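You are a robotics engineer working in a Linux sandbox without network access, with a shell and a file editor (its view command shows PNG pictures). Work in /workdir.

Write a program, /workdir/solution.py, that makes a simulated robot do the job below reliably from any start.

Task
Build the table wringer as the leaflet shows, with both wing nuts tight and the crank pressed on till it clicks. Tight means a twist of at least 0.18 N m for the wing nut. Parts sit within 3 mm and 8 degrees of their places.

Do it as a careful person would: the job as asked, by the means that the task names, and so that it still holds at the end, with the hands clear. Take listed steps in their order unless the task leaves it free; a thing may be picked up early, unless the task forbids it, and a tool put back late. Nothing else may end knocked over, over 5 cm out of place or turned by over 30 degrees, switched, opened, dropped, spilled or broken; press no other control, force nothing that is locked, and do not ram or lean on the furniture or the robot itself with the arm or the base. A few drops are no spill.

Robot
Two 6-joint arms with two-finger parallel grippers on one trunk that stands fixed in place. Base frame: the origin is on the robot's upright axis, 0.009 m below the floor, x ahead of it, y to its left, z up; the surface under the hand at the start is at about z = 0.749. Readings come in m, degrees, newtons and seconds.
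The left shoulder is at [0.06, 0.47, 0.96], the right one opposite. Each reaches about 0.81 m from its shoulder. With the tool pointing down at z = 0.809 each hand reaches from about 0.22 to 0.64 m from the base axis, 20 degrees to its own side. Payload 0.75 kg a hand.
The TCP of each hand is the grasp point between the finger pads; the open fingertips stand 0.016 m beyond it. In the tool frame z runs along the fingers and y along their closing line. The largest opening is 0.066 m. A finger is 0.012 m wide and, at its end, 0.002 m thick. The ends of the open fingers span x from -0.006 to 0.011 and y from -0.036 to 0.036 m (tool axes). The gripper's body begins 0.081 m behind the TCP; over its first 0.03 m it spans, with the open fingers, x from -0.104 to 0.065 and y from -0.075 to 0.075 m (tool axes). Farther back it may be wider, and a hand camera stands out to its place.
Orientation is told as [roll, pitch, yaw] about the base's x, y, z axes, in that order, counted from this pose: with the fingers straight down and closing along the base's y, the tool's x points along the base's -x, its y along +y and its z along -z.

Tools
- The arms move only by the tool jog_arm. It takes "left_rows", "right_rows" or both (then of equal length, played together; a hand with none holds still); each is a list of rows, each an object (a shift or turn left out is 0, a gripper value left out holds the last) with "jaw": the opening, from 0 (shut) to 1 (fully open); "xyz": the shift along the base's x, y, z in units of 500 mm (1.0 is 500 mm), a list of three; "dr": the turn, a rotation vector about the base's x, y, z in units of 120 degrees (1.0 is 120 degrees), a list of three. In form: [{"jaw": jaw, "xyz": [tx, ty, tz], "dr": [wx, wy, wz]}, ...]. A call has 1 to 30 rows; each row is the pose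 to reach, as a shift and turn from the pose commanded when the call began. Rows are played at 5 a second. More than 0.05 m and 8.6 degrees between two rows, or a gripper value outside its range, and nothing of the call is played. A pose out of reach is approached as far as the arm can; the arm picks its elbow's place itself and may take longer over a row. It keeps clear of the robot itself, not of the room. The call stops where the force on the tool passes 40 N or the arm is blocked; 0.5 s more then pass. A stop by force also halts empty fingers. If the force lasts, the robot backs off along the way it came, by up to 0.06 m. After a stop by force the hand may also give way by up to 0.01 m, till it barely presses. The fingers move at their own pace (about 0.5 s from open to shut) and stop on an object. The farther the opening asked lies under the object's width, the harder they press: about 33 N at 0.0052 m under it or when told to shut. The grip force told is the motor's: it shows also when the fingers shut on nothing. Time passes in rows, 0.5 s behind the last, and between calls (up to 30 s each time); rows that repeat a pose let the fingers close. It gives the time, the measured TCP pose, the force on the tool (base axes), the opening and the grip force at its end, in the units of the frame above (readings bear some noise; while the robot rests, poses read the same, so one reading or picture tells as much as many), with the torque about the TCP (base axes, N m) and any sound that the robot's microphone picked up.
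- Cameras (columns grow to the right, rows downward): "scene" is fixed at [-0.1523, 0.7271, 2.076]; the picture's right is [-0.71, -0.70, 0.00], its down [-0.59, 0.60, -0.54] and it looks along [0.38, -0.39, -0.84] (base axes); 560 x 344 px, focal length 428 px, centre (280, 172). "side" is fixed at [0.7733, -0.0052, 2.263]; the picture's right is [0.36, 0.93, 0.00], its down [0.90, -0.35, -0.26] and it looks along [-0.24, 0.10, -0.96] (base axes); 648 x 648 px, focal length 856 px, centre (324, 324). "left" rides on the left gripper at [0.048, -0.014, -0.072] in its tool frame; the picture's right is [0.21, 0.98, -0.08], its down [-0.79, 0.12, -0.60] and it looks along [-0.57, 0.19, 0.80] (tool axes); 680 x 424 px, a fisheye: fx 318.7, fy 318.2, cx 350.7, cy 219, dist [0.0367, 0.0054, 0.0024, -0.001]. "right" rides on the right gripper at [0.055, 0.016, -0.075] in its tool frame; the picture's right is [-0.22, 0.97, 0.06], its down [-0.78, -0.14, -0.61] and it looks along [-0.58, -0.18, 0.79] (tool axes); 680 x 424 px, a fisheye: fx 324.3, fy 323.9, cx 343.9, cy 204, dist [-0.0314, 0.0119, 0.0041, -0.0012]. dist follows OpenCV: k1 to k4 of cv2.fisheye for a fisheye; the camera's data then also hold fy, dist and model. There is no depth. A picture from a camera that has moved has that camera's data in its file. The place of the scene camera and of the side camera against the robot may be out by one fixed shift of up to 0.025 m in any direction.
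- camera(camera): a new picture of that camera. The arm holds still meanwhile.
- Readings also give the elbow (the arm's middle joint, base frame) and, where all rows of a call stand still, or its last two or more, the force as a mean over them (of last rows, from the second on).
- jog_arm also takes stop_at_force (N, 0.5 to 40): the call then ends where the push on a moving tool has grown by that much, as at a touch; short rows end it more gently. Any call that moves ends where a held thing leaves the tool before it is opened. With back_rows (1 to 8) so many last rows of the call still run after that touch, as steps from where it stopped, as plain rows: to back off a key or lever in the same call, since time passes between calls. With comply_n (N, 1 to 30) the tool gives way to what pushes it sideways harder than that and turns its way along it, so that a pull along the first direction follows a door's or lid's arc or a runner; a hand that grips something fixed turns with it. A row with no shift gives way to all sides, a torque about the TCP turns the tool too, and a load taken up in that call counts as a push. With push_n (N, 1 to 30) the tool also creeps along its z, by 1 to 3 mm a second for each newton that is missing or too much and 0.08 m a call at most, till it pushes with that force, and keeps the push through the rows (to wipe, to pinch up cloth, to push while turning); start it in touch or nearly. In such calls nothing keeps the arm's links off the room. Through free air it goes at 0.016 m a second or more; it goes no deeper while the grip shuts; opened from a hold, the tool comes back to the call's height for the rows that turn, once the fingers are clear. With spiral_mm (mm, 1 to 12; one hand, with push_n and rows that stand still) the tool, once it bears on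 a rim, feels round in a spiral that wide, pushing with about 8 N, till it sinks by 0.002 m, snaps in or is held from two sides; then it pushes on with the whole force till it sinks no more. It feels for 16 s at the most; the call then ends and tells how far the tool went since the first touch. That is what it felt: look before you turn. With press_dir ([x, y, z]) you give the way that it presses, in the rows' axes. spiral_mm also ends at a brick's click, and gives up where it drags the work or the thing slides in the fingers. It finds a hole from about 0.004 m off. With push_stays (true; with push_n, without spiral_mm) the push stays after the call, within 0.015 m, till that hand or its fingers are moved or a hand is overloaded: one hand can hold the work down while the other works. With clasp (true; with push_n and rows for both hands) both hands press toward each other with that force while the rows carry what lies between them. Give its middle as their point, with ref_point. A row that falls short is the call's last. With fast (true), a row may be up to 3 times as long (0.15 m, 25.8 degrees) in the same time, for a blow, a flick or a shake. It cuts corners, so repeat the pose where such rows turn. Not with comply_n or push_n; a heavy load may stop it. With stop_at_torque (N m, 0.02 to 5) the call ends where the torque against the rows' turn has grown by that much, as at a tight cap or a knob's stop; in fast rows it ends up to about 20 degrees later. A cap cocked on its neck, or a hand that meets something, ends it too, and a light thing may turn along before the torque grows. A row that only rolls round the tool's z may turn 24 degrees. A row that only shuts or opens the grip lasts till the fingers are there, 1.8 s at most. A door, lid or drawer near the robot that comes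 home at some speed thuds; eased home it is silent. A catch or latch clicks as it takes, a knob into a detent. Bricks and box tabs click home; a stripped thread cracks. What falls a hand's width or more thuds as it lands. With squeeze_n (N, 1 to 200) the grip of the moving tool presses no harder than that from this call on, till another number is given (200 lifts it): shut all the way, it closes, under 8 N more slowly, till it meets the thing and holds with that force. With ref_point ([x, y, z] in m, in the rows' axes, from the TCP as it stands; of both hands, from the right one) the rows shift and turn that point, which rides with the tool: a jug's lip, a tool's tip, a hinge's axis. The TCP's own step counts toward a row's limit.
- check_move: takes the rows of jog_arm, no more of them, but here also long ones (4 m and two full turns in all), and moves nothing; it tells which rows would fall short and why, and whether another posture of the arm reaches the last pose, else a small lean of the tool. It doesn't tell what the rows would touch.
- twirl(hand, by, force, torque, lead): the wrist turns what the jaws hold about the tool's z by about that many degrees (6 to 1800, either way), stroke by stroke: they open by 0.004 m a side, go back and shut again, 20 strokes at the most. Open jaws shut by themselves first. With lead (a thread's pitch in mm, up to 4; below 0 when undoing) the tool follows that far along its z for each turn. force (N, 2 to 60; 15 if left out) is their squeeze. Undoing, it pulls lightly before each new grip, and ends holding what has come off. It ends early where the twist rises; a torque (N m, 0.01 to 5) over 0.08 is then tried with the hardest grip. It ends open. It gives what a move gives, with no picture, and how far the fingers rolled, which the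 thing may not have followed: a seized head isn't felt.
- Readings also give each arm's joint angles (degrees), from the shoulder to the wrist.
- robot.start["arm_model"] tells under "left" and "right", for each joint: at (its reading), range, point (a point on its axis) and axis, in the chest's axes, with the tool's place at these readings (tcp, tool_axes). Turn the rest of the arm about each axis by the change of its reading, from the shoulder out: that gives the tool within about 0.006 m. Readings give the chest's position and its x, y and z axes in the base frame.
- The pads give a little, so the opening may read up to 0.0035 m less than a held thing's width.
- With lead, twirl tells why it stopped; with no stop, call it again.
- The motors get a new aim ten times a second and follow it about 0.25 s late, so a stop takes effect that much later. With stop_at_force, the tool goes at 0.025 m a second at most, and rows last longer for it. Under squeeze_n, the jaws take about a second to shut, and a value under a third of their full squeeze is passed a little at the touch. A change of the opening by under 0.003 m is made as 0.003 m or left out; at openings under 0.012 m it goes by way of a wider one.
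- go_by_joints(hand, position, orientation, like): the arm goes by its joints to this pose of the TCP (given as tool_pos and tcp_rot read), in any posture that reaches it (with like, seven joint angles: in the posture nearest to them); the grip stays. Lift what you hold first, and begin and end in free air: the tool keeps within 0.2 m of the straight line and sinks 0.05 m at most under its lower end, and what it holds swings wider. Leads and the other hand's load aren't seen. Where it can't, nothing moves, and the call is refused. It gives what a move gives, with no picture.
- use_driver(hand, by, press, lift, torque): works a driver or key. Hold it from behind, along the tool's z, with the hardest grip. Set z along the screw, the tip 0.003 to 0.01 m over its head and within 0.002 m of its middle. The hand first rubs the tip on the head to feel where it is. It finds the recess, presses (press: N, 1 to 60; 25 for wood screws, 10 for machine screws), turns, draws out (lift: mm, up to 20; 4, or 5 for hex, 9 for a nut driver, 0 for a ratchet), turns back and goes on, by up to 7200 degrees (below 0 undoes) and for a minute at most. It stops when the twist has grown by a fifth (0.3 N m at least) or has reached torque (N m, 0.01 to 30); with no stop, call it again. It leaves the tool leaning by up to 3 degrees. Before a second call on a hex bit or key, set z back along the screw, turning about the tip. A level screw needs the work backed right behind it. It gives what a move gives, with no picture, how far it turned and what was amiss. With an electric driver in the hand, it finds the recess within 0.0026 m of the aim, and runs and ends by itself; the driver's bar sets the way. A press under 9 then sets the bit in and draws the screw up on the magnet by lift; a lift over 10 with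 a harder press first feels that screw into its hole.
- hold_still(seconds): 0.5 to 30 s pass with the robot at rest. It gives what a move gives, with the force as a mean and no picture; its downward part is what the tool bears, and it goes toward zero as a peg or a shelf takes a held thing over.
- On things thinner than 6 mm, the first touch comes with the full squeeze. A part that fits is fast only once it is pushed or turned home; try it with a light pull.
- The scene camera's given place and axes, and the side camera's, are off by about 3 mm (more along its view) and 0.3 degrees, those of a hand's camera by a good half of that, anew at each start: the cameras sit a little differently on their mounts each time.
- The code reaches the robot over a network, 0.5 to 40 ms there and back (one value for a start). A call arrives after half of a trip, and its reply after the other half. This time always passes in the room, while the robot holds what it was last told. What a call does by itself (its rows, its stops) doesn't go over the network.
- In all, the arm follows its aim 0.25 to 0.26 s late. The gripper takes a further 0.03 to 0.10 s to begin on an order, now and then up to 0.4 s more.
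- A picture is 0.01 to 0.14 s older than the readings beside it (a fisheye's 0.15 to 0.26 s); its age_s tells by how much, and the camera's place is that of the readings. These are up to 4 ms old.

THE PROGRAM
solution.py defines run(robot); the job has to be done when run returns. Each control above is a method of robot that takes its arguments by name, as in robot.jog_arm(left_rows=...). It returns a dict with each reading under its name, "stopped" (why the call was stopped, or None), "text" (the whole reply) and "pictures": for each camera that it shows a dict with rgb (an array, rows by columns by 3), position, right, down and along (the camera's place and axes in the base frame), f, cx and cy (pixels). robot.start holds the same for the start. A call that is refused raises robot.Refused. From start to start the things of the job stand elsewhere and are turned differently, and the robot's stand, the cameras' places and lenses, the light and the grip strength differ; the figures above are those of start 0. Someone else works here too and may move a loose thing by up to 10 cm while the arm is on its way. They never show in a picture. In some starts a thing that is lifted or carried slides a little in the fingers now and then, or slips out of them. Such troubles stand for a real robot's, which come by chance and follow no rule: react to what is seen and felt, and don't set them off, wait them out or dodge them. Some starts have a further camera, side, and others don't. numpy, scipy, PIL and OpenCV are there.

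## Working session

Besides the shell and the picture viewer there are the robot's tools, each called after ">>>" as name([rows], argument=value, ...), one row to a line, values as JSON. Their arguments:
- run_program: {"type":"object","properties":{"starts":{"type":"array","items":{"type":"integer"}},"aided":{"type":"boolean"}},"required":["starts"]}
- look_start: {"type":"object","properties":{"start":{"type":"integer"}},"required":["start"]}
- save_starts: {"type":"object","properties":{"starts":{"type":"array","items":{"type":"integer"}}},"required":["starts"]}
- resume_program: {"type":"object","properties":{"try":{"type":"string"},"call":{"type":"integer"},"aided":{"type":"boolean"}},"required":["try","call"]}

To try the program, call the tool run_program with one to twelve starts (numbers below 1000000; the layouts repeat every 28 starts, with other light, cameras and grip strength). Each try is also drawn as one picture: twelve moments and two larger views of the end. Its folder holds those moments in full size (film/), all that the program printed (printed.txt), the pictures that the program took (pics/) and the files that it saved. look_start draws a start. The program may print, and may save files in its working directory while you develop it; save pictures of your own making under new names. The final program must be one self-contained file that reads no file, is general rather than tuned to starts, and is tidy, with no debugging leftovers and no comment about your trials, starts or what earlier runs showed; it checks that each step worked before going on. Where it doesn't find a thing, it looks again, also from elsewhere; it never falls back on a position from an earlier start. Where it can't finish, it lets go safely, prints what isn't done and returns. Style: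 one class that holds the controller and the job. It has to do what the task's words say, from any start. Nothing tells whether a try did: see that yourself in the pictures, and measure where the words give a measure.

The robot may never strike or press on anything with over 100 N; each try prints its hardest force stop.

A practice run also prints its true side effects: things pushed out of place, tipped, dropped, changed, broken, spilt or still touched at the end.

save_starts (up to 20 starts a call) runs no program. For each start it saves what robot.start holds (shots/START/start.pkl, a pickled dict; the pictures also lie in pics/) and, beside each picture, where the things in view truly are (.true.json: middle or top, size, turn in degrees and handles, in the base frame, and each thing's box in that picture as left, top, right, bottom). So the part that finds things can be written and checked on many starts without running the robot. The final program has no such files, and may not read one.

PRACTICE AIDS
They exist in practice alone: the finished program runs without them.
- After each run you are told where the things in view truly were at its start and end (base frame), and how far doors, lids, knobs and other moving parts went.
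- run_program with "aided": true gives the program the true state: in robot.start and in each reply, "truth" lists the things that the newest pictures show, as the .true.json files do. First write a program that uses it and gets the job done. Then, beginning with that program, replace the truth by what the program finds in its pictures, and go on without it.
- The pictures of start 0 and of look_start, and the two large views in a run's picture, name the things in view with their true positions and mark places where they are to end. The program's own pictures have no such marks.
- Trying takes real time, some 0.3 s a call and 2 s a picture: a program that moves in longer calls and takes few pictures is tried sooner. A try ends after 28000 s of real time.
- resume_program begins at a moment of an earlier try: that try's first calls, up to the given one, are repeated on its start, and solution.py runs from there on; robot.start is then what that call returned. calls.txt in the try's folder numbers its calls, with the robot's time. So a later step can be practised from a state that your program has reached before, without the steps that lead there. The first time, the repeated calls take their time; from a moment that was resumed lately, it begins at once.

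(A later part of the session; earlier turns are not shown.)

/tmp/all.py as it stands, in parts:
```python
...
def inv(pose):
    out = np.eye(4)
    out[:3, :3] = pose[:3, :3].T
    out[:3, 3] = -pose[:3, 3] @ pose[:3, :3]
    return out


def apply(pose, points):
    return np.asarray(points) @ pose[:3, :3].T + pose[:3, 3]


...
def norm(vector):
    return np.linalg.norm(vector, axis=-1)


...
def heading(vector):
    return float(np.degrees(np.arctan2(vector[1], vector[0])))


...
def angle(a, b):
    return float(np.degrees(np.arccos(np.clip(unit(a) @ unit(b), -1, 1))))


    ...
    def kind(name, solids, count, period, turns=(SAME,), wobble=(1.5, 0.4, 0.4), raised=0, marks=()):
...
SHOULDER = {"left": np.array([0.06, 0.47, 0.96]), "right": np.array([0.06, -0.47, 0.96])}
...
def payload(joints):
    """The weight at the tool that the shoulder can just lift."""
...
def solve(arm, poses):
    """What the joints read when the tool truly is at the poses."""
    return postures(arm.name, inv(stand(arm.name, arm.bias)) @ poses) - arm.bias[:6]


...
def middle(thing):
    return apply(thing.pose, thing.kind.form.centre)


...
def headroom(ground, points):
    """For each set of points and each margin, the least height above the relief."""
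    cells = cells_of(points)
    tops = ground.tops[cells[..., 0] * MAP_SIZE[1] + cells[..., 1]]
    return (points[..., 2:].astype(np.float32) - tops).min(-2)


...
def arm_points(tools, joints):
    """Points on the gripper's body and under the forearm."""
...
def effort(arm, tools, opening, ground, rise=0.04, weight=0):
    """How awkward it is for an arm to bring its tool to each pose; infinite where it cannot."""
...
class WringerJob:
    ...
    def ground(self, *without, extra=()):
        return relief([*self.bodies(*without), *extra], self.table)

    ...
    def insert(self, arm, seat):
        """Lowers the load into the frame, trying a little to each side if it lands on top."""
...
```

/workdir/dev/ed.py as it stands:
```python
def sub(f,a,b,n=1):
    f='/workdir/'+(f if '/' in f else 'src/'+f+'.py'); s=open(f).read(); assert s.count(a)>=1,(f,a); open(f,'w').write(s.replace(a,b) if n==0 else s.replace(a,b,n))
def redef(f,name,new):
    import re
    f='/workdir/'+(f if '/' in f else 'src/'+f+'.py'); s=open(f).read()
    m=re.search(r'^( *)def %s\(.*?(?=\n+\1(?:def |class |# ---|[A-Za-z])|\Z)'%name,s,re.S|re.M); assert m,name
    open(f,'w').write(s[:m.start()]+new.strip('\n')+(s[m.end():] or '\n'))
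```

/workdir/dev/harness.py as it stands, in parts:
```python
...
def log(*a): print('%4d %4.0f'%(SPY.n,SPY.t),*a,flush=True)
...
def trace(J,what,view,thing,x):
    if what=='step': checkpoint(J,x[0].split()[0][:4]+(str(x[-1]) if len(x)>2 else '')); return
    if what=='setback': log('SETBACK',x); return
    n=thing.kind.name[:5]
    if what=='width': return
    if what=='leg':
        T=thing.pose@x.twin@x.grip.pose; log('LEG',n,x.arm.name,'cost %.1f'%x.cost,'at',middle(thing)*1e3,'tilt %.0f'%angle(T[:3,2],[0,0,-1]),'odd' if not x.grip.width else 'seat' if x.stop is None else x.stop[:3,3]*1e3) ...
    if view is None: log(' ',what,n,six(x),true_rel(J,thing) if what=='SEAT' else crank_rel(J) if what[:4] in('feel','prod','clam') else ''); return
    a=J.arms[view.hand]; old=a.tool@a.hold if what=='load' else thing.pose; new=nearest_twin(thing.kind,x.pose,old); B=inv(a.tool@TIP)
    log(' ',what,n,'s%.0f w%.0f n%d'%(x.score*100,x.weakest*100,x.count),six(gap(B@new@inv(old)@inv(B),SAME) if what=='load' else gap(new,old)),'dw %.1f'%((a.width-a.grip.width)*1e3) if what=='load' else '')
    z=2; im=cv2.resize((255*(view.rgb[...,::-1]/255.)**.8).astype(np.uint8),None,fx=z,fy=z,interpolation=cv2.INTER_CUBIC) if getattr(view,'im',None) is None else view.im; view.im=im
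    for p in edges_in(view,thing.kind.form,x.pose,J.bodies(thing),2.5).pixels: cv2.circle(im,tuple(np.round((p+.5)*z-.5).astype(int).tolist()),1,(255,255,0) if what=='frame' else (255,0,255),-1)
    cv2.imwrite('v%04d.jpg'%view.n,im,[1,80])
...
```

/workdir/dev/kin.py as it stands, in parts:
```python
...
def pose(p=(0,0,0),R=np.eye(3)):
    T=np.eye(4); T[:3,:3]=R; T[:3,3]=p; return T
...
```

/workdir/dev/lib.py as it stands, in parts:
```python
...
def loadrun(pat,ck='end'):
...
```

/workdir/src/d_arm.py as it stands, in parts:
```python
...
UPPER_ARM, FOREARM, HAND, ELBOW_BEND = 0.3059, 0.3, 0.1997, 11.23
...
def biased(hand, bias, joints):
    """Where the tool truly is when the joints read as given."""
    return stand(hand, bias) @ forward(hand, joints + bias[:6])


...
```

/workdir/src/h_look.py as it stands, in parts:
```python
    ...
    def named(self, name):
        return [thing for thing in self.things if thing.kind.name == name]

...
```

```bash
cd /workdir; for s in 7 10 12 15 16 33 37; do echo "--- $s"; dev/sb 055_start$s | cut -c1-900; tail -2 runs/055_start$s/out.txt | head -1 | cut -c1-150; done
```

```text
--- 7
== 055_start7
; 774 <cran1>; 841 snap; 852 it is not seen at its seat;  File "solution.py", line 2750, in run;  File "solution.py", line 2755, in main;  File "solution.py", line 2662, in build;  File "solution.py", line 2605, in persist;  File "solution.py", line 2649, in fit_part;  File "solution.py", line 2537, in press_crank;  File "solution.py", line 2605, in persist;  File "solution.py", line 2565, in centre_rollers;  File "solution.py", line 2285, in seat_error; ValueError: matmul: Input operand 0 does not have enough dimensions (has 0, gufunc core with signature (n?,k),(k,m?)->(n?,m?) requires 1); 856 <end>
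ValueError: matmul: Input operand 0 does not have enough dimensions (has 0, gufunc core with signature (n?,k),(k,m?)->(n?,m?) requires 1)
--- 10
== 055_start10
; 254 <pan1>; 263 STOP the held thing left the t; 263 it has slipped out of the fingers; 876 <cran1>; 901 it is out of reach(+10); Stopped at crank: it is out of reach; 1065 <end>
Stopped at crank: it is out of reach. Not done: crank
--- 12
== 055_start12
; 47 <plac>; 134 STOP the held thing left the t; 137 it has slipped out of the fingers; 220 STOP the held thing left the t; 223 it has slipped out of the fingers; 812 <cran1>; 836 it is out of reach; 916 it does not click home(+9); Stopped at crank: it does not click home; 1096 <end>
Stopped at crank: it does not click home. Not done: crank
--- 15
== 055_start15
; 468 <bras-1>; 502 no hand can get at it(+11); Stopped at brass block: no hand can get at it; 587 <end>
Stopped at brass block: no hand can get at it. Not done: brass block, buffer, buffer, bar, wing nut, wing nut, crank
--- 16
== 055_start16
; 45 <plac>; 133 STOP the held thing left the t; 133 it has slipped out of the fingers; 256 STOP the force on the tool pas; 256 the fingers ran into something; 267 STOP the force on the tool pas; 270 no grip is within reach(+3); 300 STOP the held thing left the t; 303 it has slipped out of the fingers; 308 it is not where it was; 473 <crea1>; 473 no grip is within reach(+11); Stopped at cream roller: no grip is within reach; 498 <end>
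Stopped at cream roller: no grip is within reach. Not done: cream roller, grey roller, brass block, brass block, buffer, buffer, bar, wing nut, wing n
--- 33
== 055_start33
; 42 <plac>; 64 STOP the held thing left the t; 64 it has slipped out of the fingers; 79 STOP the held thing left the t; 79 it has slipped out of the fingers; 316 <bras-1>; 336 it is not where it was; 565 <wing-1>; 566 STOP the force on the tool pas; 566 the arm was stopped on its way; 569 STOP the force on the tool pas; 569 the arm was stopped on its way; 572 STOP the force on the tool pas; 572 the arm was stopped on its way; 575 STOP the force on the tool pas; 575 the arm was stopped on its way; 578 STOP the force on the tool pas; 578 the arm was stopped on its way; 581 STOP the force on the tool pas; 581 the arm was stopped on its way; 584 STOP the force on the tool pas; 584 the arm was stopped on its way; 587 STOP the force on the tool pas; 587 the arm was stopped on its way; 590 STOP the force on the tool pas; 590 the arm was stopped on its way; 593 STOP the force on the tool pas; 5
Stopped at wing nut: the arm was stopped on its way. Not done: wing nut, crank
--- 37
== 055_start37
; 878 <wing-1>; 917 it is out of reach(+10); Stopped at wing nut: it is out of reach; 960 <end>
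Stopped at wing nut: it is out of reach. Not done: wing nut, crank
```

```bash
cd /workdir; dev/lo 055_start33 555 575 | cut -c1-170; awk '$1>=562 && $1<=572' runs/055_start33/moves.txt | sed 's/  */ /g' | cut -c1-260; sed -n '565,568p' runs/055_start33/calls.txt | cut -c1-400
```

```text
 0 0 == checkpoint find cpu 1
 555 840 boss w12.5 wing [-0.5 0.2 0.5 0.2 0.3 0.3] 
 556 841 twist 0.05 wing [-1.9 0.3 -0.7 0.1 0.5 0.5] 
 557 843 twist 0.05 wing [-2.5 1.3 -0.8 0.1 0.6 0 ] 
 558 844 twist 0.25 wing [-1.7 2.3 -0.7 0 0.5 1.6] 
 559 845 twist 0.25 wing [-1 1.8 -0.7 0.1 0.3 1.1] 
 560 846 twist 0.25 wing [-0.7 1.7 -0.7 0 0.3 1 ] 
 561 847 twist 0.25 wing [-0.9 1.9 -0.7 0 0.4 2 ] 
 562 848 twist 0.34 wing [-0.7 2.4 -0.6 0.1 0.4 2.7] 
 563 849 twist 0.45 wing [-0.8 2.4 -0.4 -0.1 0.4 3 ] 
 565 852 == checkpoint wing-1 cpu 131
 565 852 LEG wing left cost 2.7 at [208.7 377.8 755.1] tilt 40 odd
 566 857 STOP jog_arm stopped in row 12 (left hand): the force on the tool passed its limit at 110 N (the readings are from after the stop); the commanded pose is now the
 566 857 SETBACK the arm was stopped on its way
 568 859 LEG wing left cost 2.7 at [208.7 377.8 755.1] tilt 40 odd
 569 863 STOP jog_arm stopped in row 5 (left hand): the force on the tool passed its limit at 106 N (the readings are from after the stop); the commanded pose is now the 
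 569 863 SETBACK the arm was stopped on its way
 571 865 LEG wing left cost 2.7 at [208.7 377.8 755.1] tilt 40 odd
 572 869 STOP jog_arm stopped in row 5 (left hand): the force on the tool passed its limit at 112 N (the readings are from after the stop); the commanded pose is now the 
 572 869 SETBACK the arm was stopped on its way
 574 871 LEG wing left cost 2.7 at [208.7 377.8 755.1] tilt 40 odd
 575 875 STOP jog_arm stopped in row 5 (left hand): the force on the tool passed its limit at 116 N (the readings are from after the stop); the commanded pose is now the 
 575 875 SETBACK the arm was stopped on its way
Stopped at wing nut: the arm was stopped on its way Not done: wing nut, crank
562 line turn 2 dq [-0.3 -0.1 0.1 0. -0.3 9.7] eq [ 0.3 0.1 0. 0. 0.3 -2.4] err [-1. 2.3 -0.6 0. 0.4 2.7] sag [ 0.1 1.2 0.6 -0. -0.3 0.1] q [-8. 13.1 94.5 -0.9 70.8 48.9] lag [ 4.2 11.5 1.1 0.2 -1. -24.5] left False
563 line turn 2 dq [-0.3 -0.1 0.1 -0. -0.3 10.4] eq [ 0.4 0.1 -0. -0.1 0.4 -2.6] err [-1.2 2.3 -0.4 -0.1 0.4 3. ] sag [ 0.1 1.2 0.6 -0. -0.3 0.1] q [-8. 13. 94.6 -1. 70.8 56.7] lag [ 4.9 18.9 1. -1.6 -0.2 -26.2] left False
565 withdraw tighten 4 dq [ 0. -1.8 -5.3 0. 7.1 -0. ] eq [ 0. -0.4 0.3 -0. -0.1 0. ] err [-1.2 0. 1.1 -0. -0.1 -0. ] sag [ 0.1 1. 0.7 -0. -0.4 0.1] q [-8.3 10.6 89.7 -0.9 77.7 59.1] lag [ 1.1 14.7 13. -0.4 -5.9 2.3] left True
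566 travel grasp 13 dq [ 7.7 7.5 40.9 -20.5 -11.2 -78.4] eq [ -0.5 -15.5 -4.5 2. 17.3 -8.2] err [ 5.3 -0.1 95.5 1.4 -1.1 0.5] sag [ 0.1 1. 0.7 -0. -0.4 0.1] q [ -1.1 2.6 126.1 -19.4 83.8 -27.5] lag [ 0.9 9.6 7.3 -0.4 -3.9 1.1] left True
568 withdraw recover 4 dq [ 2.2 -0.1 -7.2 1.3 7.5 -0.5] eq [ 0.1 -0.9 0.7 0.2 0. 0.4] err [-3.5 1. 1.6 -0.1 -0.3 -0.3] sag [ 0.2 0.2 1.3 0.1 -0.4 0.5] q [ 1.2 1.4 119.8 -17.9 91.3 -27.3] lag [ 0.9 7.1 18.7 -1.1 -5.4 6.4] left True
569 travel grasp 6 dq [ -1.9 16.7 10.9 -3.6 -24.8 8. ] eq [ -0.7 -15.5 -4.3 1.7 17.4 -8.9] err [ 3.6 -1.9 95.7 1.5 -0.5 1. ] sag [ 0.2 0.2 1.3 0.1 -0.4 0.5] q [ -1.4 2.6 126.3 -19.7 83.9 -28.3] lag [ 2. 2. 13.2 0.9 -3.6 4.6] left True
571 withdraw recover 4 dq [ 2.3 -0. -7.2 1.3 7.5 -0.5] eq [ 0.5 -0.8 0.7 -0.2 -0.1 1. ] err [-2.9 1.2 1. -0.7 -0.4 -0.1] sag [ 0.6 -0.5 1.9 -0.1 -0.5 1.5] q [ 1.5 1.7 119.9 -18.6 91.3 -27.3] lag [ 5.6 0.8 25. -3.2 -6.6 15.7] left True
572 travel grasp 6 dq [ -2.1 16.4 10.8 -2.8 -24.8 8. ] eq [ -1. -15.4 -4.3 1.9 17.4 -9.3] err [ 2.8 -2.3 95.1 1.9 -0.3 0.9] sag [ 0.6 -0.5 1.9 -0.1 -0.5 1.5] q [ -1.7 2.7 126.4 -19.5 83.9 -28.7] lag [ 6.2 -4.5 19.4 -0.7 -4.6 15. ] left True
565 851.6 s jog_arm
566 856.6 s jog_arm
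567 858.0 s jog_arm
568 859.3 s jog_arm
```

View /workdir/runs/055_start33/film.png

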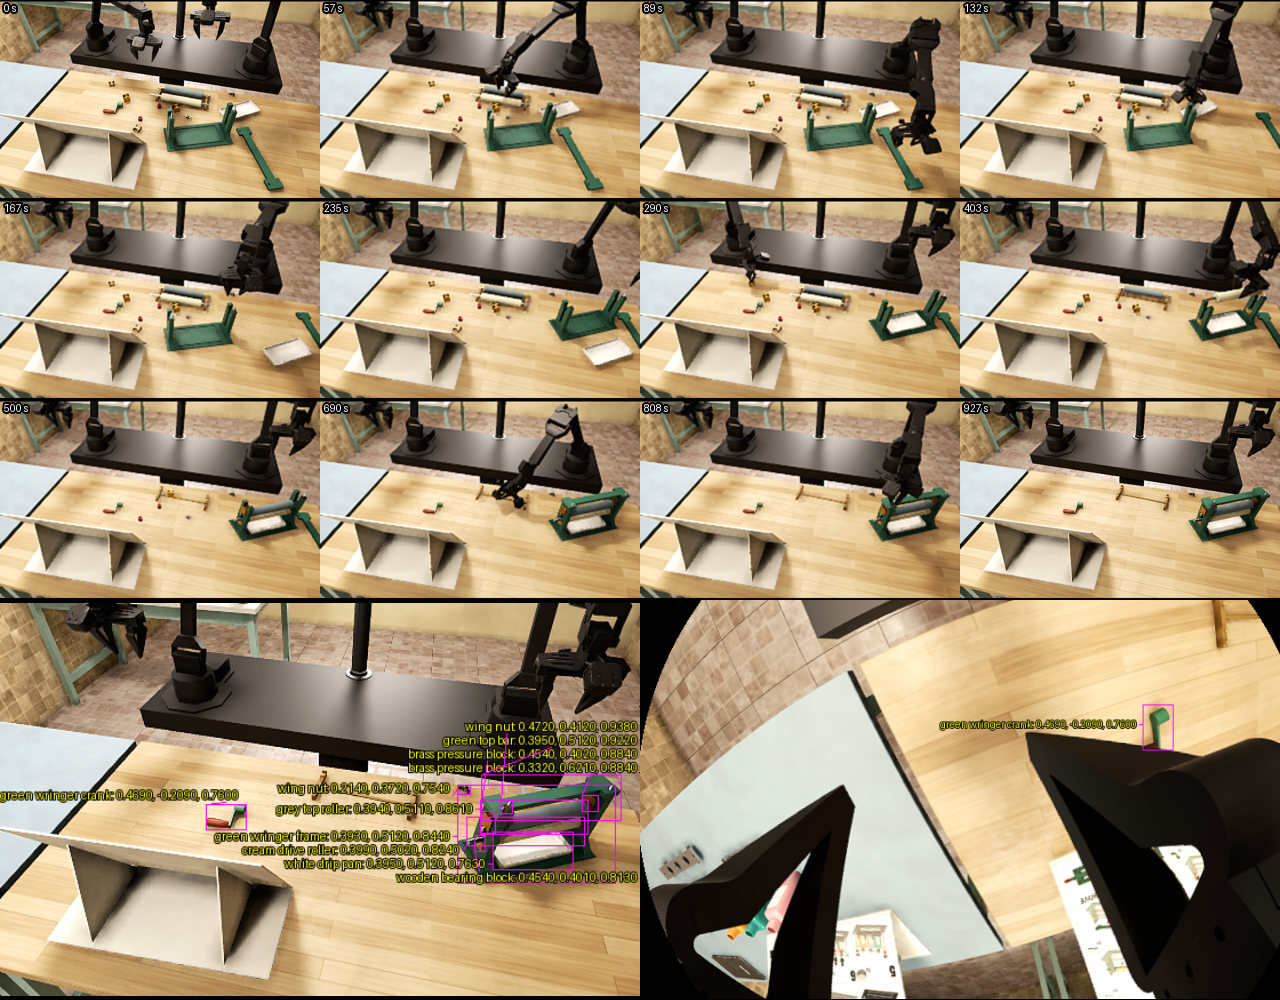

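```bash
cd /workdir/dev; sed -n 1,30p ../src/d_arm.py; cat > /tmp/a.py <<'E'
import sys; sys.path.insert(0,'/workdir/dev')
from lib import *
J,V,seen=loadrun('055_start33'); a=J.arms['left']
q=np.array([-1.1,2.6,126.1,-19.4,83.8,-27.5]); T=biased('left',a.bias,q); W=apply(T,[0,0,-HAND]); print('tool',T[:3,3],T[:3,2],'wrist',W)
for t in J.things:
    if t.pose is None: continue
    P=apply(t.pose,np.vstack([t.kind.form.points,t.kind.form.corners])); L=apply(inv(T),P); z=np.clip(L[:,2],-HAND,0); d=norm(L-np.c_[0*z,0*z,z]); i=d.argmin()
    if d[i]<.12: print(t.kind.name,d[i]*1e3,L[i]*1e3,'to wrist',norm(P-W).min()*1e3,(P[norm(P-W).argmin()]-W)*1e3)
print(headroom(J.ground(),arm_points(T[None],q[None]))*1e3)
E
python /tmp/a.py; ls ../runs/055_start33/film/ | head -20
```

```text
# ---------------------------------------------------------------- the arms

HANDS = ("left", "right")
SHOULDER = {"left": np.array([0.06, 0.47, 0.96]), "right": np.array([0.06, -0.47, 0.96])}
OUTWARD = {"left": 1, "right": -1}
UPPER_ARM, FOREARM, HAND, ELBOW_BEND = 0.3059, 0.3, 0.1997, 11.23
JOINT_LOW = np.array([-100.0, -95, 24, -168, 14, -168])
JOINT_HIGH = np.array([100.0, 66, 165, 168, 121, 168])
OPEN = 66 * MM
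PLAY = np.array([0.13, 0.65, 0.45, 0.22, 0.18, 0.12])   # degrees that friction holds a joint back
STIFFNESS = np.array([70, 330, 260, 77, 130, 8.0])      # N m for a radian
SHOULDER_TORQUE = 12.05                                 # N m
OWN_WEIGHTS = np.array([20.9, 12.9, 3.9])               # N that act at the end of each link


def forward(hand, joints):
    """Pose of the tool for six joint angles."""
    waist, shoulder, elbow, twist, pitch, roll = np.moveaxis(joints, -1, 0)
    return (shift(*SHOULDER[hand]) @ rz(waist) @ ry(shoulder + ELBOW_BEND) @ shift(z=UPPER_ARM)
            @ ry(elbow - ELBOW_BEND) @ shift(z=FOREARM) @ rz(twist) @ ry(pitch) @ rz(roll)
            @ shift(z=HAND))


def postures(hand, poses):
    """Joint angles that reach the poses; the elbow is straight where they are too far."""
    wrist = poses[..., :3, 3] - HAND * poses[..., :3, 2] - SHOULDER[hand]
    bend = np.arccos(np.clip((norm(wrist) ** 2 - UPPER_ARM ** 2 - FOREARM ** 2)
                             / (2 * UPPER_ARM * FOREARM), -1, 1))
    waist = np.arctan2(wrist[..., 1], wrist[..., 0])
tool [0.26 0.4  0.91] [-0.54 -0.31 -0.78] wrist [0.37 0.46 1.07]
bar 107.61791720891985 [-107.57   -3.11 -105.18] to wrist 143.2320120664012 [  22.95   11.7  -140.9 ]
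[[  4.69   4.66   4.62   4.57 -21.95 -22.1 ]]
00_0s.png
01_57s.png
02_89s.png
03_132s.png
04_167s.png
05_235s.png
06_290s.png
07_403s.png
08_500s.png
09_690s.png
10_808s.png
11_927s.png
```

```bash
cd /workdir/dev; python - <<'E'
from ed import *
sub('dev/harness.py',"log('SETBACK',x); return","log('SETBACK',x,'['+'>'.join(f.name for f in traceback.extract_tb(sys.exc_info()[2])[-3:])+']'); return")
E
sed -n '/^def paced/,/^    return/p;/^def leeway/,/^    return/p;/^def payload/,/^    return/p' ../src/d_arm.py; ./lo 055_start37 895 925 | cut -c1-130; ./lo 055_start10 876 935 | grep -v "frame frame" | cut -c1-130; awk '$1>=893 && $1<=903' ../runs/055_start10/moves.txt | sed 's/  */ /g' | grep -o "^[0-9]* [a-z_]* [a-z_]* \| q \[[^]]*\]" | paste - -
```

```text
def payload(joints):
    """The weight at the tool that the shoulder can just lift."""
    _, shoulder, elbow, twist, pitch, _ = np.radians(np.moveaxis(joints, -1, 0))
    slope = shoulder + elbow
    spans = np.stack([UPPER_ARM * np.sin(shoulder + np.radians(ELBOW_BEND)), FOREARM * np.sin(slope),
                      HAND * (np.sin(slope) * np.cos(pitch) + np.cos(slope) * np.sin(pitch) * np.cos(twist))], -1)
    return (SHOULDER_TORQUE - spans @ OWN_WEIGHTS) / np.maximum(spans.sum(-1), 0.1)
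def leeway(joints):
    """Degrees left to the nearest joint limit."""
    return np.minimum(joints - JOINT_LOW, JOINT_HIGH - joints).min(-1)
def paced(hand, path, pace):
    """Postures along a path of postures, about pace apart, that start and end gently."""
    poses = forward(hand, path)
    steps = np.maximum(norm(np.diff(poses[:, :3, 3], axis=0)),
                       0.25 * norm(np.diff(poses[:, :3, :3], axis=0)).max(1))
    way = np.concatenate([[0], np.cumsum(steps + 1e-9)])
    count = int(np.ceil(way[-1] / pace + min(1.5, 2 * way[-1] / pace)))
    ramp = np.minimum(1, 0.3 + 0.4 * np.arange(count))
    marks = np.cumsum(np.minimum(ramp, ramp[::-1] ** 1.6))
    return np.column_stack([np.interp(marks / marks[-1] * way[-1], way, q) for q in path.T])
 0 0 == checkpoint find cpu 1
 896 1402 lying wing s30 w24 n108 [0.4 -0.7 -0.2 -0.3 6.9 3.6] 
 898 1404 lying wing s35 w30 n122 [-0.4 -0.3 -0.3 -0.3 1.9 -0.4] 
 899 1406 grasp wing [-0.1 -1.3 -0.1 0.1 0.3 0 ] 
 902 1408 load wing s53 w50 n90 [-0.9 -0.2 0.2 0.2 -0.5 0.4] dw -1.9
 905 1418 load wing s46 w44 n89 [0.2 -0.1 -0.4 -0.1 -0.5 0 ] dw -1.9
 905 1418 frame frame s42 w39 n470 [-0.3 -0.1 -2.3 0 -0.5 0.1] 
 905 1418 lineup wing [-0.5 1.9 14.7 -1.2 0.4 0 ] 
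 908 1420 load wing s45 w45 n89 [0 0 0 -0.3 0.3 -0.1] dw -1.9
 908 1420 frame frame s42 w40 n452 [-0.2 -0.1 -2.3 0 -0.6 0.1] 
 908 1420 lineup wing [1.5 0.3 -0.3 0.4 -0.7 0 ] 
 909 1423 lower 5 wing [-1.1 1.9 3.8 0.4 0.1 0 ] 
 912 1430 load wing s46 w47 n98 [1.9 -0.1 6.3 0.3 0 0.1] dw -1.9
 912 1430 frame frame s50 w41 n247 [-0.2 -0.7 -1.9 0.1 -0.3 0.1] 
 912 1430 pulltest 6.4 wing [-0.8 0.7 -5.8 -0.4 -0.8 0 ] 
 917 1436 frame frame s48 w35 n412 [0.1 -1.2 -2.3 0.2 -0.1 0 ] 
 917 1436 nut wing s41 w42 n95 [0 -1 -1.9 0 0 50.4] 
 917 1436 SETBACK it is out of reach
 921 1441 frame frame s48 w35 n403 [-0.1 -0.9 -2.4 0.2 -0.1 0 ] 
 921 1441 nut wing s42 w43 n104 [-0.2 -0.8 -2.1 0 0.1 49.6] 
 921 1441 SETBACK it is out of reach
 925 1446 frame frame s47 w37 n414 [-0.1 -1 -2.4 0.2 -0.1 0 ] 
 925 1446 nut wing s41 w42 n103 [-0.1 -0.8 -2.2 0 0 49.8] 
 925 1446 SETBACK it is out of reach
Stopped at wing nut: it is out of reach Not done: wing nut, crank
 0 0 == checkpoint find cpu 1
 876 1332 == checkpoint cran1 cpu 151
 876 1332 LEG crank right cost 27.3 at [474.6 -355.4 755.3] tilt 2 [443.4 -66.6 756.4]
 879 1337 lying crank s41 w38 n95 [-0.3 -1.5 -1.6 -1.2 2.2 2.1] 
 881 1339 lying crank s38 w35 n82 [0 -0.4 -0.3 -0.1 1.4 -0.1] 
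 882 1341 grasp crank [0.2 -0.1 -0.3 0.1 0.3 -0.3] 
 885 1343 load crank s51 w43 n42 [-0.5 0 -0.5 -0.1 -0.1 0.2] dw -1.0
 888 1352 load crank s59 w50 n42 [0.1 0 -0.2 0.3 0.1 0.1] dw -1.0
 890 1355 down crank [0.6 -0.1 -1.4 -0.1 -0.2 0 ] 
 892 1357 LEG crank left cost 21.2 at [396.3 -88 754.9] tilt 32 seat
 895 1366 lying crank s31 w29 n117 [3.1 -1.5 -1.7 0.8 1.2 -1.5] 
 897 1368 lying crank s49 w38 n59 [0.1 0.2 0.7 1 -0.2 0.1] 
 898 1370 grasp crank [0 -0.2 0.2 -0.1 -0.1 0.1] 
 901 1372 load crank s50 w20 n23 [-0.2 -0.1 0 0.9 -1.2 -0.3] dw -0.6
 901 1372 SETBACK it is out of reach
 907 1387 down crank [1.3 -2.5 -0.2 -0.1 -0.2 0.5] 
 909 1389 LEG crank left cost 20.3 at [282.4 192.2 754.9] tilt 32 seat
 911 1392 lying crank s36 w36 n124 [-0.8 -3 -2 1.7 -0.5 -2.3] 
 913 1394 lying crank s31 w32 n57 [0.1 0.5 0.5 -0.7 -1.2 0.2] 
 915 1396 grasp crank [0.2 -0.8 0.2 0.2 -0.1 -0.5] 
 918 1398 load crank s54 w29 n22 [0.1 0 -1.4 1.8 -0.8 -0.5] dw -0.6
 918 1398 SETBACK it is out of reach
 923 1405 down crank [-0.7 0 -0.9 0.1 0.1 0.4] 
 925 1408 LEG crank left cost 20.3 at [282.4 192.2 754.9] tilt 32 seat
 927 1410 lying crank s35 w35 n121 [-3.3 -0.5 -2.3 2 -0.5 -2.7] 
 929 1412 lying crank s35 w36 n55 [0.2 0.3 0.7 -0.8 -1.5 0.4] 
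 930 1414 grasp crank [-0.9 0.2 0 0.1 0.2 0.2] 
 933 1416 load crank s51 w27 n22 [0.6 0 -0.3 0.9 -1.2 -0.2] dw -0.6
 933 1416 SETBACK it is out of reach
Stopped at crank: it is out of reach Not done: crank
893 travel go_aloft 	 q [ -2.6 -20.6 107.3 -5.9 98.2 0.6]
894 travel grasp 	 q [-62. 45.2 73.6 25. 35.7 101.4]
896 line grasp 	 q [-59.8 52.2 64. 19.8 36.9 109.2]
898 line grasp 	 q [-59.4 58.6 56.6 20.6 38.1 109.6]
900 withdraw advance 	 q [-59.4 55. 56.8 19. 42.3 111.8]
```

```bash
cd /workdir/dev; ./lo 055_start12 836 940 | grep -v "frame frame\|lying\|prod F" | cut -c1-150; ./lo 055_start7 800 856 | grep -v "frame frame\|lying\|prod F\|feel [0-9]" | cut -c1-150
```

```text
 0 0 == checkpoint find cpu 1
 836 1292 load crank s35 w28 n91 [0.5 0 -0.2 -4.1 4.3 1 ] dw -0.6
 836 1292 SETBACK it is out of reach
 841 1299 down crank [1.9 1.8 -0.1 0.1 -0.2 -0.2] 
 843 1301 LEG crank left cost 5.7 at [405.2 836 747.3] tilt 39 seat
 849 1307 grasp crank [-0.4 1 0.5 -0.2 0 0.1] 
 852 1310 load crank s33 w27 n91 [0.2 0.1 0 -2.3 2.1 0.4] dw -0.6
 856 1320 load crank s42 w32 n90 [0 -0.1 0.1 0.4 -0.8 0.1] dw -0.6
 859 1323 load crank s41 w31 n87 [-0.1 0 0.1 0.2 -0.2 0.1] dw -0.6
 862 1326 feel 0.5 d1.0 crank [21.6 0.6 0.4 -0.4 0.4 0 ] T eng 0.4 yz [18.2 -18.9] tilt 91 cream 1.1 grey -0.0
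 863 1328 feel 1.2 d1.0 crank [20.2 0.6 0.1 -0.3 0.3 0 ] T eng 1.4 yz [18.2 -18.9] tilt 91 cream 1.1 grey -0.0
 864 1330 feel 0.5 d1.0 crank [16.7 -0.4 1.1 0 0.6 -0.3] T eng 5.4 yz [17.2 -18.9] tilt 91 cream 1.1 grey -0.0
 865 1332 feel 0.5 d1.1 crank [15 -0.4 0.7 -0.1 0.4 -0.1] T eng 6.4 yz [17.2 -18.9] tilt 91 cream 0.1 grey -0.0
 866 1334 feel 0.5 d1.2 crank [12.7 -0.7 0.5 -0.1 0.4 -0.2] T eng 8.4 yz [17.2 -18.9] tilt 91 cream 0.1 grey -0.0
 867 1335 feel 0.5 d1.3 crank [10.9 -0.9 0.6 -0.1 0.4 -0.2] T eng 10.4 yz [17.2 -18.9] tilt 91 cream 0.1 grey 0.0
 868 1337 feel 0.5 d1.4 crank [7.7 -0.9 0.7 0.1 0.6 -0.3] T eng 13.4 yz [16.2 -18.9] tilt 91 cream 0.1 grey 0.0
 869 1337 load crank s40 w32 n87 [0.2 -0.2 -0.3 0 0.1 0.1] dw -0.6
 875 1345 feel pressed crank [0 -0.2 1.4 -0.3 -0.2 -0.1] T eng 19.4 yz [17.2 -17.9] tilt 90 cream -1.9 grey -2.0
 881 1353 seated crank s11 w12 n107 [1 10.7 -0.7 -8.2 -42.9 -0.1] 
 883 1356 seated crank s22 w17 n102 [-0.3 11.8 -0.1 -9.8 -43.7 0.2] 
 883 1356 SEAT crank [12.3 0.5 0.4 0 9.7 -2.6] [7.9 -0.8 -8.1] tilt 103 yaw -30.0 z [0.727, 0.83]
 885 1361 seated crank s15 w14 n73 [-0.1 -0.6 0 1.1 -50.7 3.2] 
 887 1365 seated crank s23 w14 n109 [1.1 5.1 -0.5 2.4 -56.8 8 ] 
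 887 1365 SEAT crank [12.3 0.2 -0.2 0 9.7 -2.3] [7.9 -0.8 -8.1] tilt 103 yaw -30.0 z [0.727, 0.83]
 904 1388 prod 11.3 frame [-6.8 -9.6 4.8 -0.6 -0.4 -2.6] T eng 20.5 yz [-6.7 -26.9] tilt 90 cream -8.9 grey -9.0
 911 1402 clamp at crank [0 0.2 4.6 0.3 -0.1 -0.3] T eng 19.5 yz [-4.7 -27.9] tilt 91 cream -8.9 grey -8.0
 913 1409 clamp shut 54.5 crank [-5.4 -5 1.5 0 2.1 0.6] T eng 20.5 yz [-4.7 -25.9] tilt 90 cream -8.9 grey -9.0
 916 1414 SETBACK it does not click home
 920 1418 seated crank s37 w29 n108 [-0.5 -17.7 1.8 7.7 -3.2 2.9] 
 920 1418 SEAT crank [-6.7 0.7 2 0 1 1.5] [-7.1 -2.7 -1.1] tilt 92 yaw -25.0 z [0.742, 0.828]
 922 1422 seated crank s24 w13 n74 [-0.9 -3.4 0.1 -1.9 -4.1 4 ] 
 922 1422 SEAT crank [-6 0.4 1.7 0 1.7 1.3] [-7.1 -2.7 -1.1] tilt 92 yaw -25.0 z [0.742, 0.828]
 928 1434 clamp at crank [0 -1.3 4.5 -0.1 0.2 0 ] T eng 19.5 yz [-2.7 -27.9] tilt 92 cream -8.9 grey -9.0
 930 1441 clamp shut 54.3 crank [-5.8 -3.8 -0.1 -0.1 2.3 0.7] T eng 20.5 yz [-2.7 -25.9] tilt 90 cream -8.9 grey -9.0
 933 1446 SETBACK it does not click home
 937 1450 seated crank s50 w50 n93 [-0.7 6.9 0.3 -6.7 1.9 -0.2] 
 937 1450 SEAT crank [1 1.4 2.4 0 8.4 1.1] [-3.1 -0.7 -5.1] tilt 98 yaw -81.0 z [0.735, 0.828]
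 939 1454 seated crank s44 w43 n65 [-0.8 6 0.1 -5.7 2.6 -1.3] 
 939 1454 SEAT crank [0.4 1.4 1.8 0 7.8 -0.4] [-3.1 -0.7 -5.1] tilt 98 yaw -81.0 z [0.735, 0.828]
Stopped at crank: it does not click home Not done: crank
 0 0 == checkpoint find cpu 1
 800 1196 load crank s32 w20 n25 [-0.2 0 -0.1 0 -0.2 0 ] dw -0.8
 804 1206 load crank s42 w28 n23 [-0.4 0.1 0.2 0.5 -1.1 -0.2] dw -0.8
 807 1209 load crank s48 w28 n23 [-0.3 0.1 0.2 0.3 -1 -0.1] dw -0.8
 818 1225 load crank s37 w26 n19 [-0.1 0.1 -0.1 0.5 0.4 -0.3] dw -1.1
 825 1234 feel pressed crank [-7.6 0.6 1.4 0.2 0.6 0.2] T eng 19.4 yz [8.9 -23.3] tilt 90 cream -8.4 grey -6.3
 831 1241 seated crank s43 w43 n95 [0.9 3.1 1.2 -12.6 -22.2 -0.3] 
 831 1241 SEAT crank [-4.5 0.8 1.9 0 3.8 -2.1] [-6.4 -0.2 -2 ] tilt 93 yaw -176.0 z [0.74, 0.823]
 833 1244 seated crank s40 w36 n65 [0.6 2.8 -0.1 -11.6 -22.9 -0.1] 
 833 1244 SEAT crank [-4.5 0.8 1.9 0 3.6 -2 ] [-6.4 -0.2 -2 ] tilt 93 yaw -176.0 z [0.74, 0.823]
 839 1256 clamp at crank [-0.1 -1.6 4.9 -0.1 -0.1 0 ] T eng 18.1 yz [-0.2 -27.3] tilt 94 cream -8.4 grey -6.3
 841 1263 TEXT heard: snap
 841 1263 clamp shut 51.0 crank [-7.5 -3.1 0.3 0.1 2.3 0.4] T eng 20.7 yz [1.3 -25.3] tilt 90 cream -7.5 grey -6.3
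 846 1270 seated cream s16 w14 n82 [0.2 1.3 0.3 0.1 -0.1 0.5] 
 848 1273 seated cream s19 w19 n67 [0.6 1.4 0.8 -0.8 0.3 -0.4] 
 850 1276 seated cream s16 w18 n40 [0.3 1.1 0.5 0.2 -0.1 0.1] 
 852 1280 seated cream s13 w16 n32 [-0.7 1.5 1.7 -0.2 0.1 -0.4] 
 852 1280 SETBACK it is not seen at its seat
Traceback (most recent call last):
 File "solution.py", line 2750, in run
 try: main(J)
 ~~~~^^^
 File "solution.py", line 2755, in main
 J.build()
 ~~~~~~~^^
 File "solution.py", line 2662, in build
 self.persist(*steps[0][1:])
 ~~~~~~~~~~~~^^^^^^^^^^^^^^^
 File "solution.py", line 2605, in persist
 if step(*args):
 ~~~~^^^^^^^
 File "solution.py", line 2649, in fit_part
 thing.placed = thing.seated = finish(thing)
 ~~~~~~^^^^^^^
 File "solution.py", line 2537, in press_crank
 self.persist(self.centre_rollers, tries=24)
 ~~~~~~~~~~~~^^^^^^^^^^^^^^^^^^^^^^^^^^^^^^^
 File "solution.py", line 2605, in persist
 if step(*args):
 ~~~~^^^^^^^
 File "solution.py", line 2565, in centre_rollers
 offs = [self.seat_error(self.named(name)[0])[0] for name in ("cream roller", "grey roller")]
 ~~~~~~~~~~~~~~~^^^^^^^^^^^^^^^^^^^^^
 File "solution.py", line 2285, in seat_error
 for pose in thing.pose @ turns), key=lambda found: found.score)
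 ~~~~~~~~~~~^~~~~~~
ValueError: matmul: Input operand 0 does not have enough dimensions (has 0, gufunc core with signature (n?,k),(k,m?)->(n?,m?) requires 1)
 856 1286 == checkpoint end cpu 149
```

```bash
cd /workdir/dev; ./tl 055_start7 846 848 850 852
```

```text
(no output)
```

View /tmp/t.jpg

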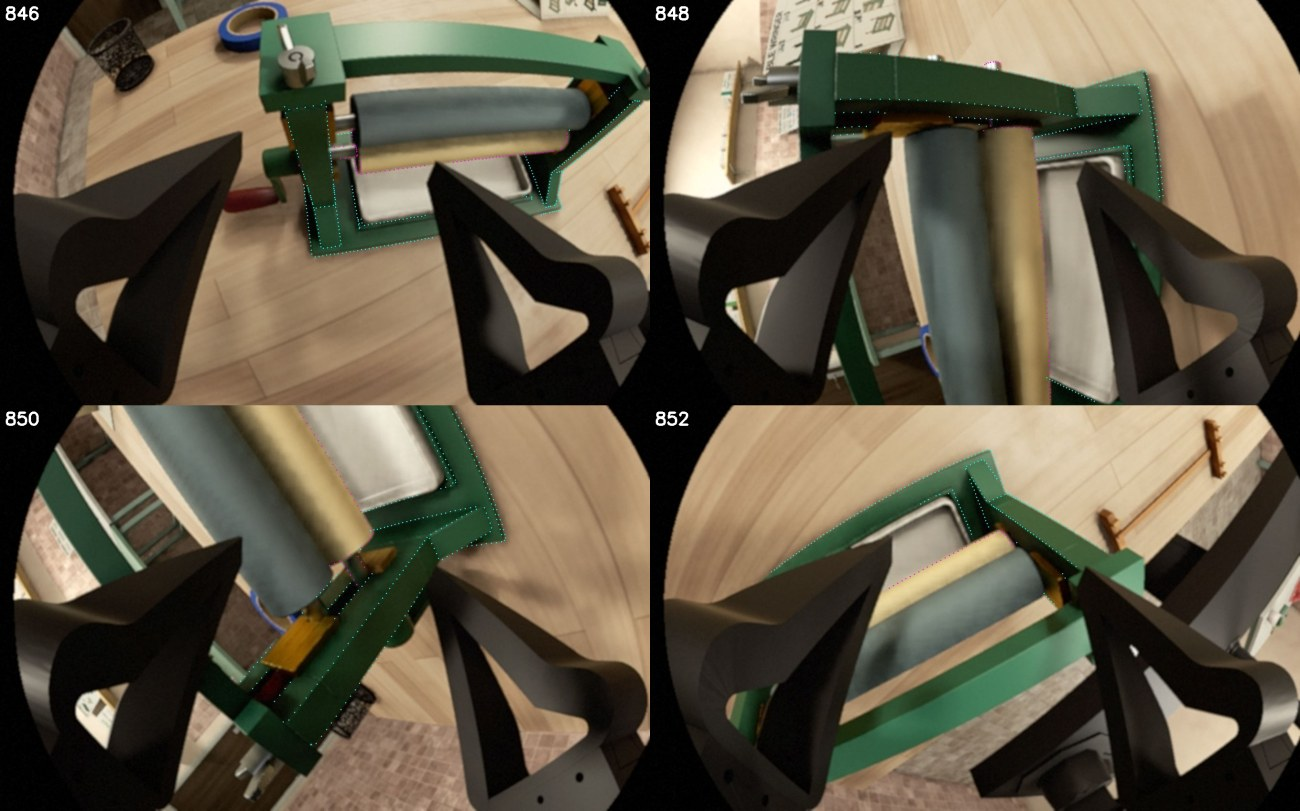

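```bash
cd /workdir/dev; ./lo 055_start15 468 505 | cut -c1-130; grep "LEG" ../runs/055_start15/out.txt | sed 's/  */ /g' | cut -c1-100 | head -12; ./nz 055_start15 0 587 brass | cut -c1-140 | tail -12; ./lo 055_start16 225 310 | grep -v "frame frame"| cut -c1-130
```

```text
 0 0 == checkpoint find cpu 1
 468 746 frame frame s50 w50 n385 [0.3 0.9 -0.4 -0.1 -0.1 0 ] 
 468 746 seated brass s21 w15 n110 [0.6 -0.4 -0.5 0.5 0.4 -0.1] 
 468 746 SEAT brass [0.1 -0.8 -0.2 0.9 -0.4 -0.1] [0.5 -0.7 -2.1] tilt 2 yaw 54.0 z [0.847, 0.891]
 468 746 == checkpoint bras-1 cpu 144
 502 790 SETBACK no hand can get at it
Stopped at brass block: no hand can get at it Not done: brass block, buffer, buffer, bar, wing nut, wing nut, crank
 92 197 LEG wing left cost 8.4 at [348.7 318.6 743. ] tilt 30 [400.4 110.8 737.9]
 108 227 LEG bar left cost 5.5 at [519.8 489.4 742.2] tilt 0 [539.3 652.2 735.6]
 123 247 LEG pan left cost 6.1 at [521.8 279.2 747.4] tilt 0 [615.8 471.1 735.6]
 171 308 LEG beari left cost 5.5 at [363.3 181.2 744.9] tilt 0 [329.5 132.5 735.6]
 186 335 LEG pan left cost 6.2 at [615.8 471.1 744. ] tilt 15 [294.9 569.6 735.6]
 235 407 LEG pan left cost 0.7 at [294.9 569.6 744. ] tilt 15 seat
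 259 440 LEG beari left cost 0.4 at [329.5 132.5 744.9] tilt 0 seat
 280 470 LEG beari right cost 8.6 at [ 555.8 -343.8 744.8] tilt 15 [339.6 90.4 735.1]
 295 496 LEG beari left cost 0.6 at [339.6 90.4 744.4] tilt 15 seat
 314 523 LEG cream right cost 77.6 at [440.8 -97. 758.9] tilt 15 [ 481.7 -464. 753.7]
 329 547 LEG cream right cost 67.5 at [ 487.5 -454.4 753.7] tilt 42 [494.8 10. 753.7]
 344 568 LEG cream left cost 29.6 at [496. 21.1 753.7] tilt 44 [561.7 214.2 753.7]
445 [346  -7 778] yaw -6.0 tilt 0 foot 11
446 [355  -8 766] yaw -7.0 tilt 1 foot -1
447 [353  -7 754] yaw -7.0 tilt 1 foot -13
448 [353  -7 754] yaw -7.0 tilt 0 foot -13
456 [354  -8 754] yaw -7.0 tilt 0 foot -13
457 [353  -5 792] yaw -7.0 tilt 1 foot 24
459 [499 484 944] yaw 55.0 tilt 1 foot 177
461 [500 484 928] yaw 55.0 tilt 1 foot 160
462 [501 484 927] yaw 55.0 tilt 1 foot 159
463 [500 485 910] yaw 55.0 tilt 2 foot 142
464 [500 485 869] yaw 54.0 tilt 1 foot 101
465 [500 484 869] yaw 54.0 tilt 2 foot 101
 0 0 == checkpoint find cpu 1
 226 363 load brass s43 w39 n194 [0.5 0 -0.7 0 -2.1 0.3] dw -0.1
 228 367 load brass s40 w35 n192 [0 0 -0.1 0.3 -0.1 0.3] dw -0.1
 230 370 down brass [1.7 2.4 1.7 0.4 -0.6 0.3] 
 232 372 LEG bar left cost 0.4 at [687 449.9 754.2] tilt 0 [587 449.9 746.8]
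 234 378 lying bar s34 w34 n179 [4.9 -4.7 0.2 -0.1 0 -0.3] 
 236 380 lying bar s23 w20 n97 [-0.4 -0.5 1.1 0 0 -0.4] 
 238 382 grasp bar [0.4 -0.2 1.6 0 -0.4 0 ] 
 242 389 LEG bar left cost 0.2 at [588.1 446.2 754.2] tilt 0 [544.8 471.2 746.8]
 244 394 lying bar s44 w40 n218 [1.5 3.2 -0.4 0.3 -0.1 -0.6] 
 246 396 lying bar s57 w57 n154 [-0.5 0 -0.4 0.3 0 0 ] 
 247 398 grasp bar [-1.1 0.2 -0.2 -0.1 0.2 0.2] 
 251 406 LEG bar left cost 0.2 at [545.3 466.6 754.2] tilt 15 [495.3 466.6 746.8]
 253 412 lying bar s44 w39 n153 [1.3 -3.4 -1.2 0 -0.3 -1 ] 
 255 413 lying bar s38 w36 n157 [0.1 -1.7 -0.2 -0.1 -0.1 -0.5] 
 256 415 STOP jog_arm stopped in row 4 (left hand): the force on the tool passed its limit at 46 N (the readings are from after th
 256 415 SETBACK the fingers ran into something
 258 418 LEG bar left cost 0.2 at [546.6 461.5 755.1] tilt 15 [496.7 461.4 747.8]
 261 421 lying bar s46 w40 n173 [1.1 3 -2 0.1 0 0.8] 
 263 423 lying bar s37 w35 n162 [0.1 -2.1 -0.3 -0.1 -0.1 -0.7] 
 266 426 grasp bar [3.6 -4.9 11.4 0.3 -1.7 0.6] 
 267 427 STOP jog_arm stopped in row 1 (left hand): the force on the tool passed its limit at 56 N (the readings are from after th
 270 432 SETBACK no grip is within reach
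 272 435 SETBACK no grip is within reach
 274 438 SETBACK no grip is within reach
 276 442 SETBACK no grip is within reach
 286 455 pull 259 F[0 7.] sw0 l10 w21 walk[0 0 0.] frame [-0.9 -24.3 0.4 -1.2 -0.5 -0.3] 
 287 456 pull 258 F[-4.3 11.2] sw5 l10 w21 walk[0 0 0.] frame [-3.8 -22.2 0.3 -1.2 0.1 -0.3] 
 289 457 pull 256 F[-5.5 16.1] sw10 l10 w21 walk[-1.1 2.6 1.1] frame [-0.9 -14.5 1.6 -0.4 -0.1 -0.7] 
 290 459 pull 244 F[-8.5 19.8] sw6 l10 w21 walk[-1.1 2.6 1.1] frame [-10.5 -19 1.5 -0.6 1 0.2] 
 291 460 pull 239 F[-2.6 20.8] sw11 l11 w21 walk[-1.1 2.6 1.1] frame [-3.6 -15.3 3.6 0 -0.5 -1.4] 
 293 462 pull 229 F[-1.2 23.8] sw16 l11 w21 walk[-0.2 -0.6 3.8] frame [-4.7 -18.9 4 0 -0.1 -0.3] 
 294 464 pull 222 F[1.5 26 ] sw21 l11 w21 walk[-0.2 -0.6 3.8] frame [4.1 -16.3 7.5 0 -1.9 -1.4] 
 295 465 pull 214 F[-3.6 25.8] sw26 l10 w21 walk[-0.2 -0.6 3.8] frame [-5.1 -15.3 5.6 0.1 0.1 0.3] 
 297 467 pull 204 F[1.3 26 ] sw26 l11 w21 walk[-0.3 -3.4 10.6] frame [9.5 -12.3 11.4 0.9 -3.2 -2.3] 
 298 469 pull 190 F[-4.2 25.7] sw22 l11 w21 walk[-0.3 -3.4 10.6] frame [-8.4 -20.1 3.3 1 0.7 -3.3] 
 299 471 pull 185 F[1.4 26 ] sw26 l11 w21 walk[-0.3 -3.4 10.6] frame [11 -17.1 15.5 0.9 -3.6 -3.4] 
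 300 472 STOP jog_arm stopped in row 5 (left hand): the held thing left the tool; the commanded pose is now the measured one
 303 477 SETBACK it has slipped out of the fingers
 305 479 LEG bar left cost 34.3 at [498 463.8 754.2] tilt 20 [600.8 578.2 746.8]
 308 485 lying bar s23 w6 n155 [1.7 1.6 -2.5 0 0 -4 ] 
 308 485 SETBACK it is not where it was
Stopped at cream roller: no grip is within reach Not done: cream roller, grey roller, brass block, brass block, buffer, buffer, ba
```

```bash
cd /workdir/dev; cat > /tmp/a.py <<'E'
import sys; sys.path.insert(0,'/workdir/dev')
from lib import *
J,V,seen=loadrun('055_start16')
for n in('cream roller','grey roller'):
  t=J.named(n)[0]; g=J.ground(t,*J.named('cream roller')); print(n,J.scale,t.kind.weight,middle(t))
  for a in J.arms.values():
    R=[]
    for i,gr in enumerate(t.kind.grips):
        T=t.pose@t.kind.twins@gr.pose; e=effort(a,T,gr.opening,g); p=payload(solve(a,T))
        R+=[(p[k],e[k],angle(T[k,:3,2],[0,0,-1]),i,k) for k in range(len(T)) if np.isfinite(e[k])]
    print(a.name,norm((middle(t)-SHOULDER[a.name])[:2]),np.round(sorted(R)[::-1][:3],2).tolist())
J,V,seen=loadrun('055_start15')
print([(middle(t) if t.pose is not None else t.last_seen) for t in J.named('brass block')],J.named('leaflet')[0].pose[:3,3],heading(J.named('leaflet')[0].pose[:3,0]))
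last=None
for n,x in seen:
    for o in x:
        if 'brass' in o['name'] and o['centre'][0]>.6 and o['centre']!=last: last=o['centre']; print(n,last,o['yaw'])
E
python /tmp/a.py; cat pall; ./lo 055_start15 412 440 | cut -c1-130 | head
```

```text
cream roller 1.0472153584715724 6.0867277725693265 [ 0.37 -0.05  0.77]
left 0.6048504079203268 [[5.3, 2.36, 42.33, 12.0, 0.0], [5.1, 2.41, 42.33, 26.0, 0.0], [5.09, 0.62, 20.65, 5.0, 1.0]]
right 0.5242128191334386 [[9.14, 9.11, 41.67, 38.0, 0.0], [9.0, 6.43, 41.67, 39.0, 0.0], [8.88, 8.86, 43.54, 38.0, 2.0]]
grey roller 1.0472153584715724 5.971883852332169 [ 0.3  -0.01  0.77]
left 0.5361738221931363 [[8.61, 2.49, 43.17, 39.0, 4.0], [8.61, 2.49, 43.17, 12.0, 3.0], [8.31, 1.55, 43.17, 26.0, 3.0]]
right 0.5202748103183464 [[9.85, 2.7, 44.55, 12.0, 2.0], [9.85, 2.7, 44.55, 39.0, 5.0], [9.37, 2.95, 44.55, 25.0, 5.0]]
[array([0.5 , 0.48, 0.87]), array([ 0.72, -0.14,  0.74])] [ 0.87 -0.24  0.74] -88.3710804335776
0 [0.662, -0.197, 0.754] 13.0
35 [0.714, -0.14, 0.754] 8.0
#!/bin/bash
cd /workdir; dev/par p1.py $@ | sort -n; cd dev; python -c "
from util import *
cv2.imwrite('a.png',tile([cv2.imread('/tmp/L%02d.png'%s) for s in range(28)],4))"
 0 0 == checkpoint find cpu 1
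 414 668 lying grey s56 w53 n127 [0.3 -0.2 0.2 0.2 0 0.2] 
 416 670 lying grey s59 w51 n120 [0.1 0 -0.3 0 0 0 ] 
 418 672 grasp grey [-0.2 0.5 0.2 0.2 0.1 0 ] 
 421 674 load grey s65 w39 n98 [0.1 0 0.2 0 0.5 0 ] dw -0.5
 424 682 load grey s61 w26 n97 [-1.4 0 0.1 0 0.2 -0.1] dw -0.5
 424 682 frame frame s44 w45 n97 [-0.6 0.2 -0.5 -0.1 -0.1 0 ] 
 424 682 lineup grey [1.1 1.3 13.7 0 -0.6 0.3] 
 426 684 load grey s61 w23 n96 [-0.4 0 0.1 0 0 0 ] dw -0.5
 426 684 frame frame s43 w44 n106 [-0.3 0.3 -0.3 -0.1 -0.1 0 ] 
```

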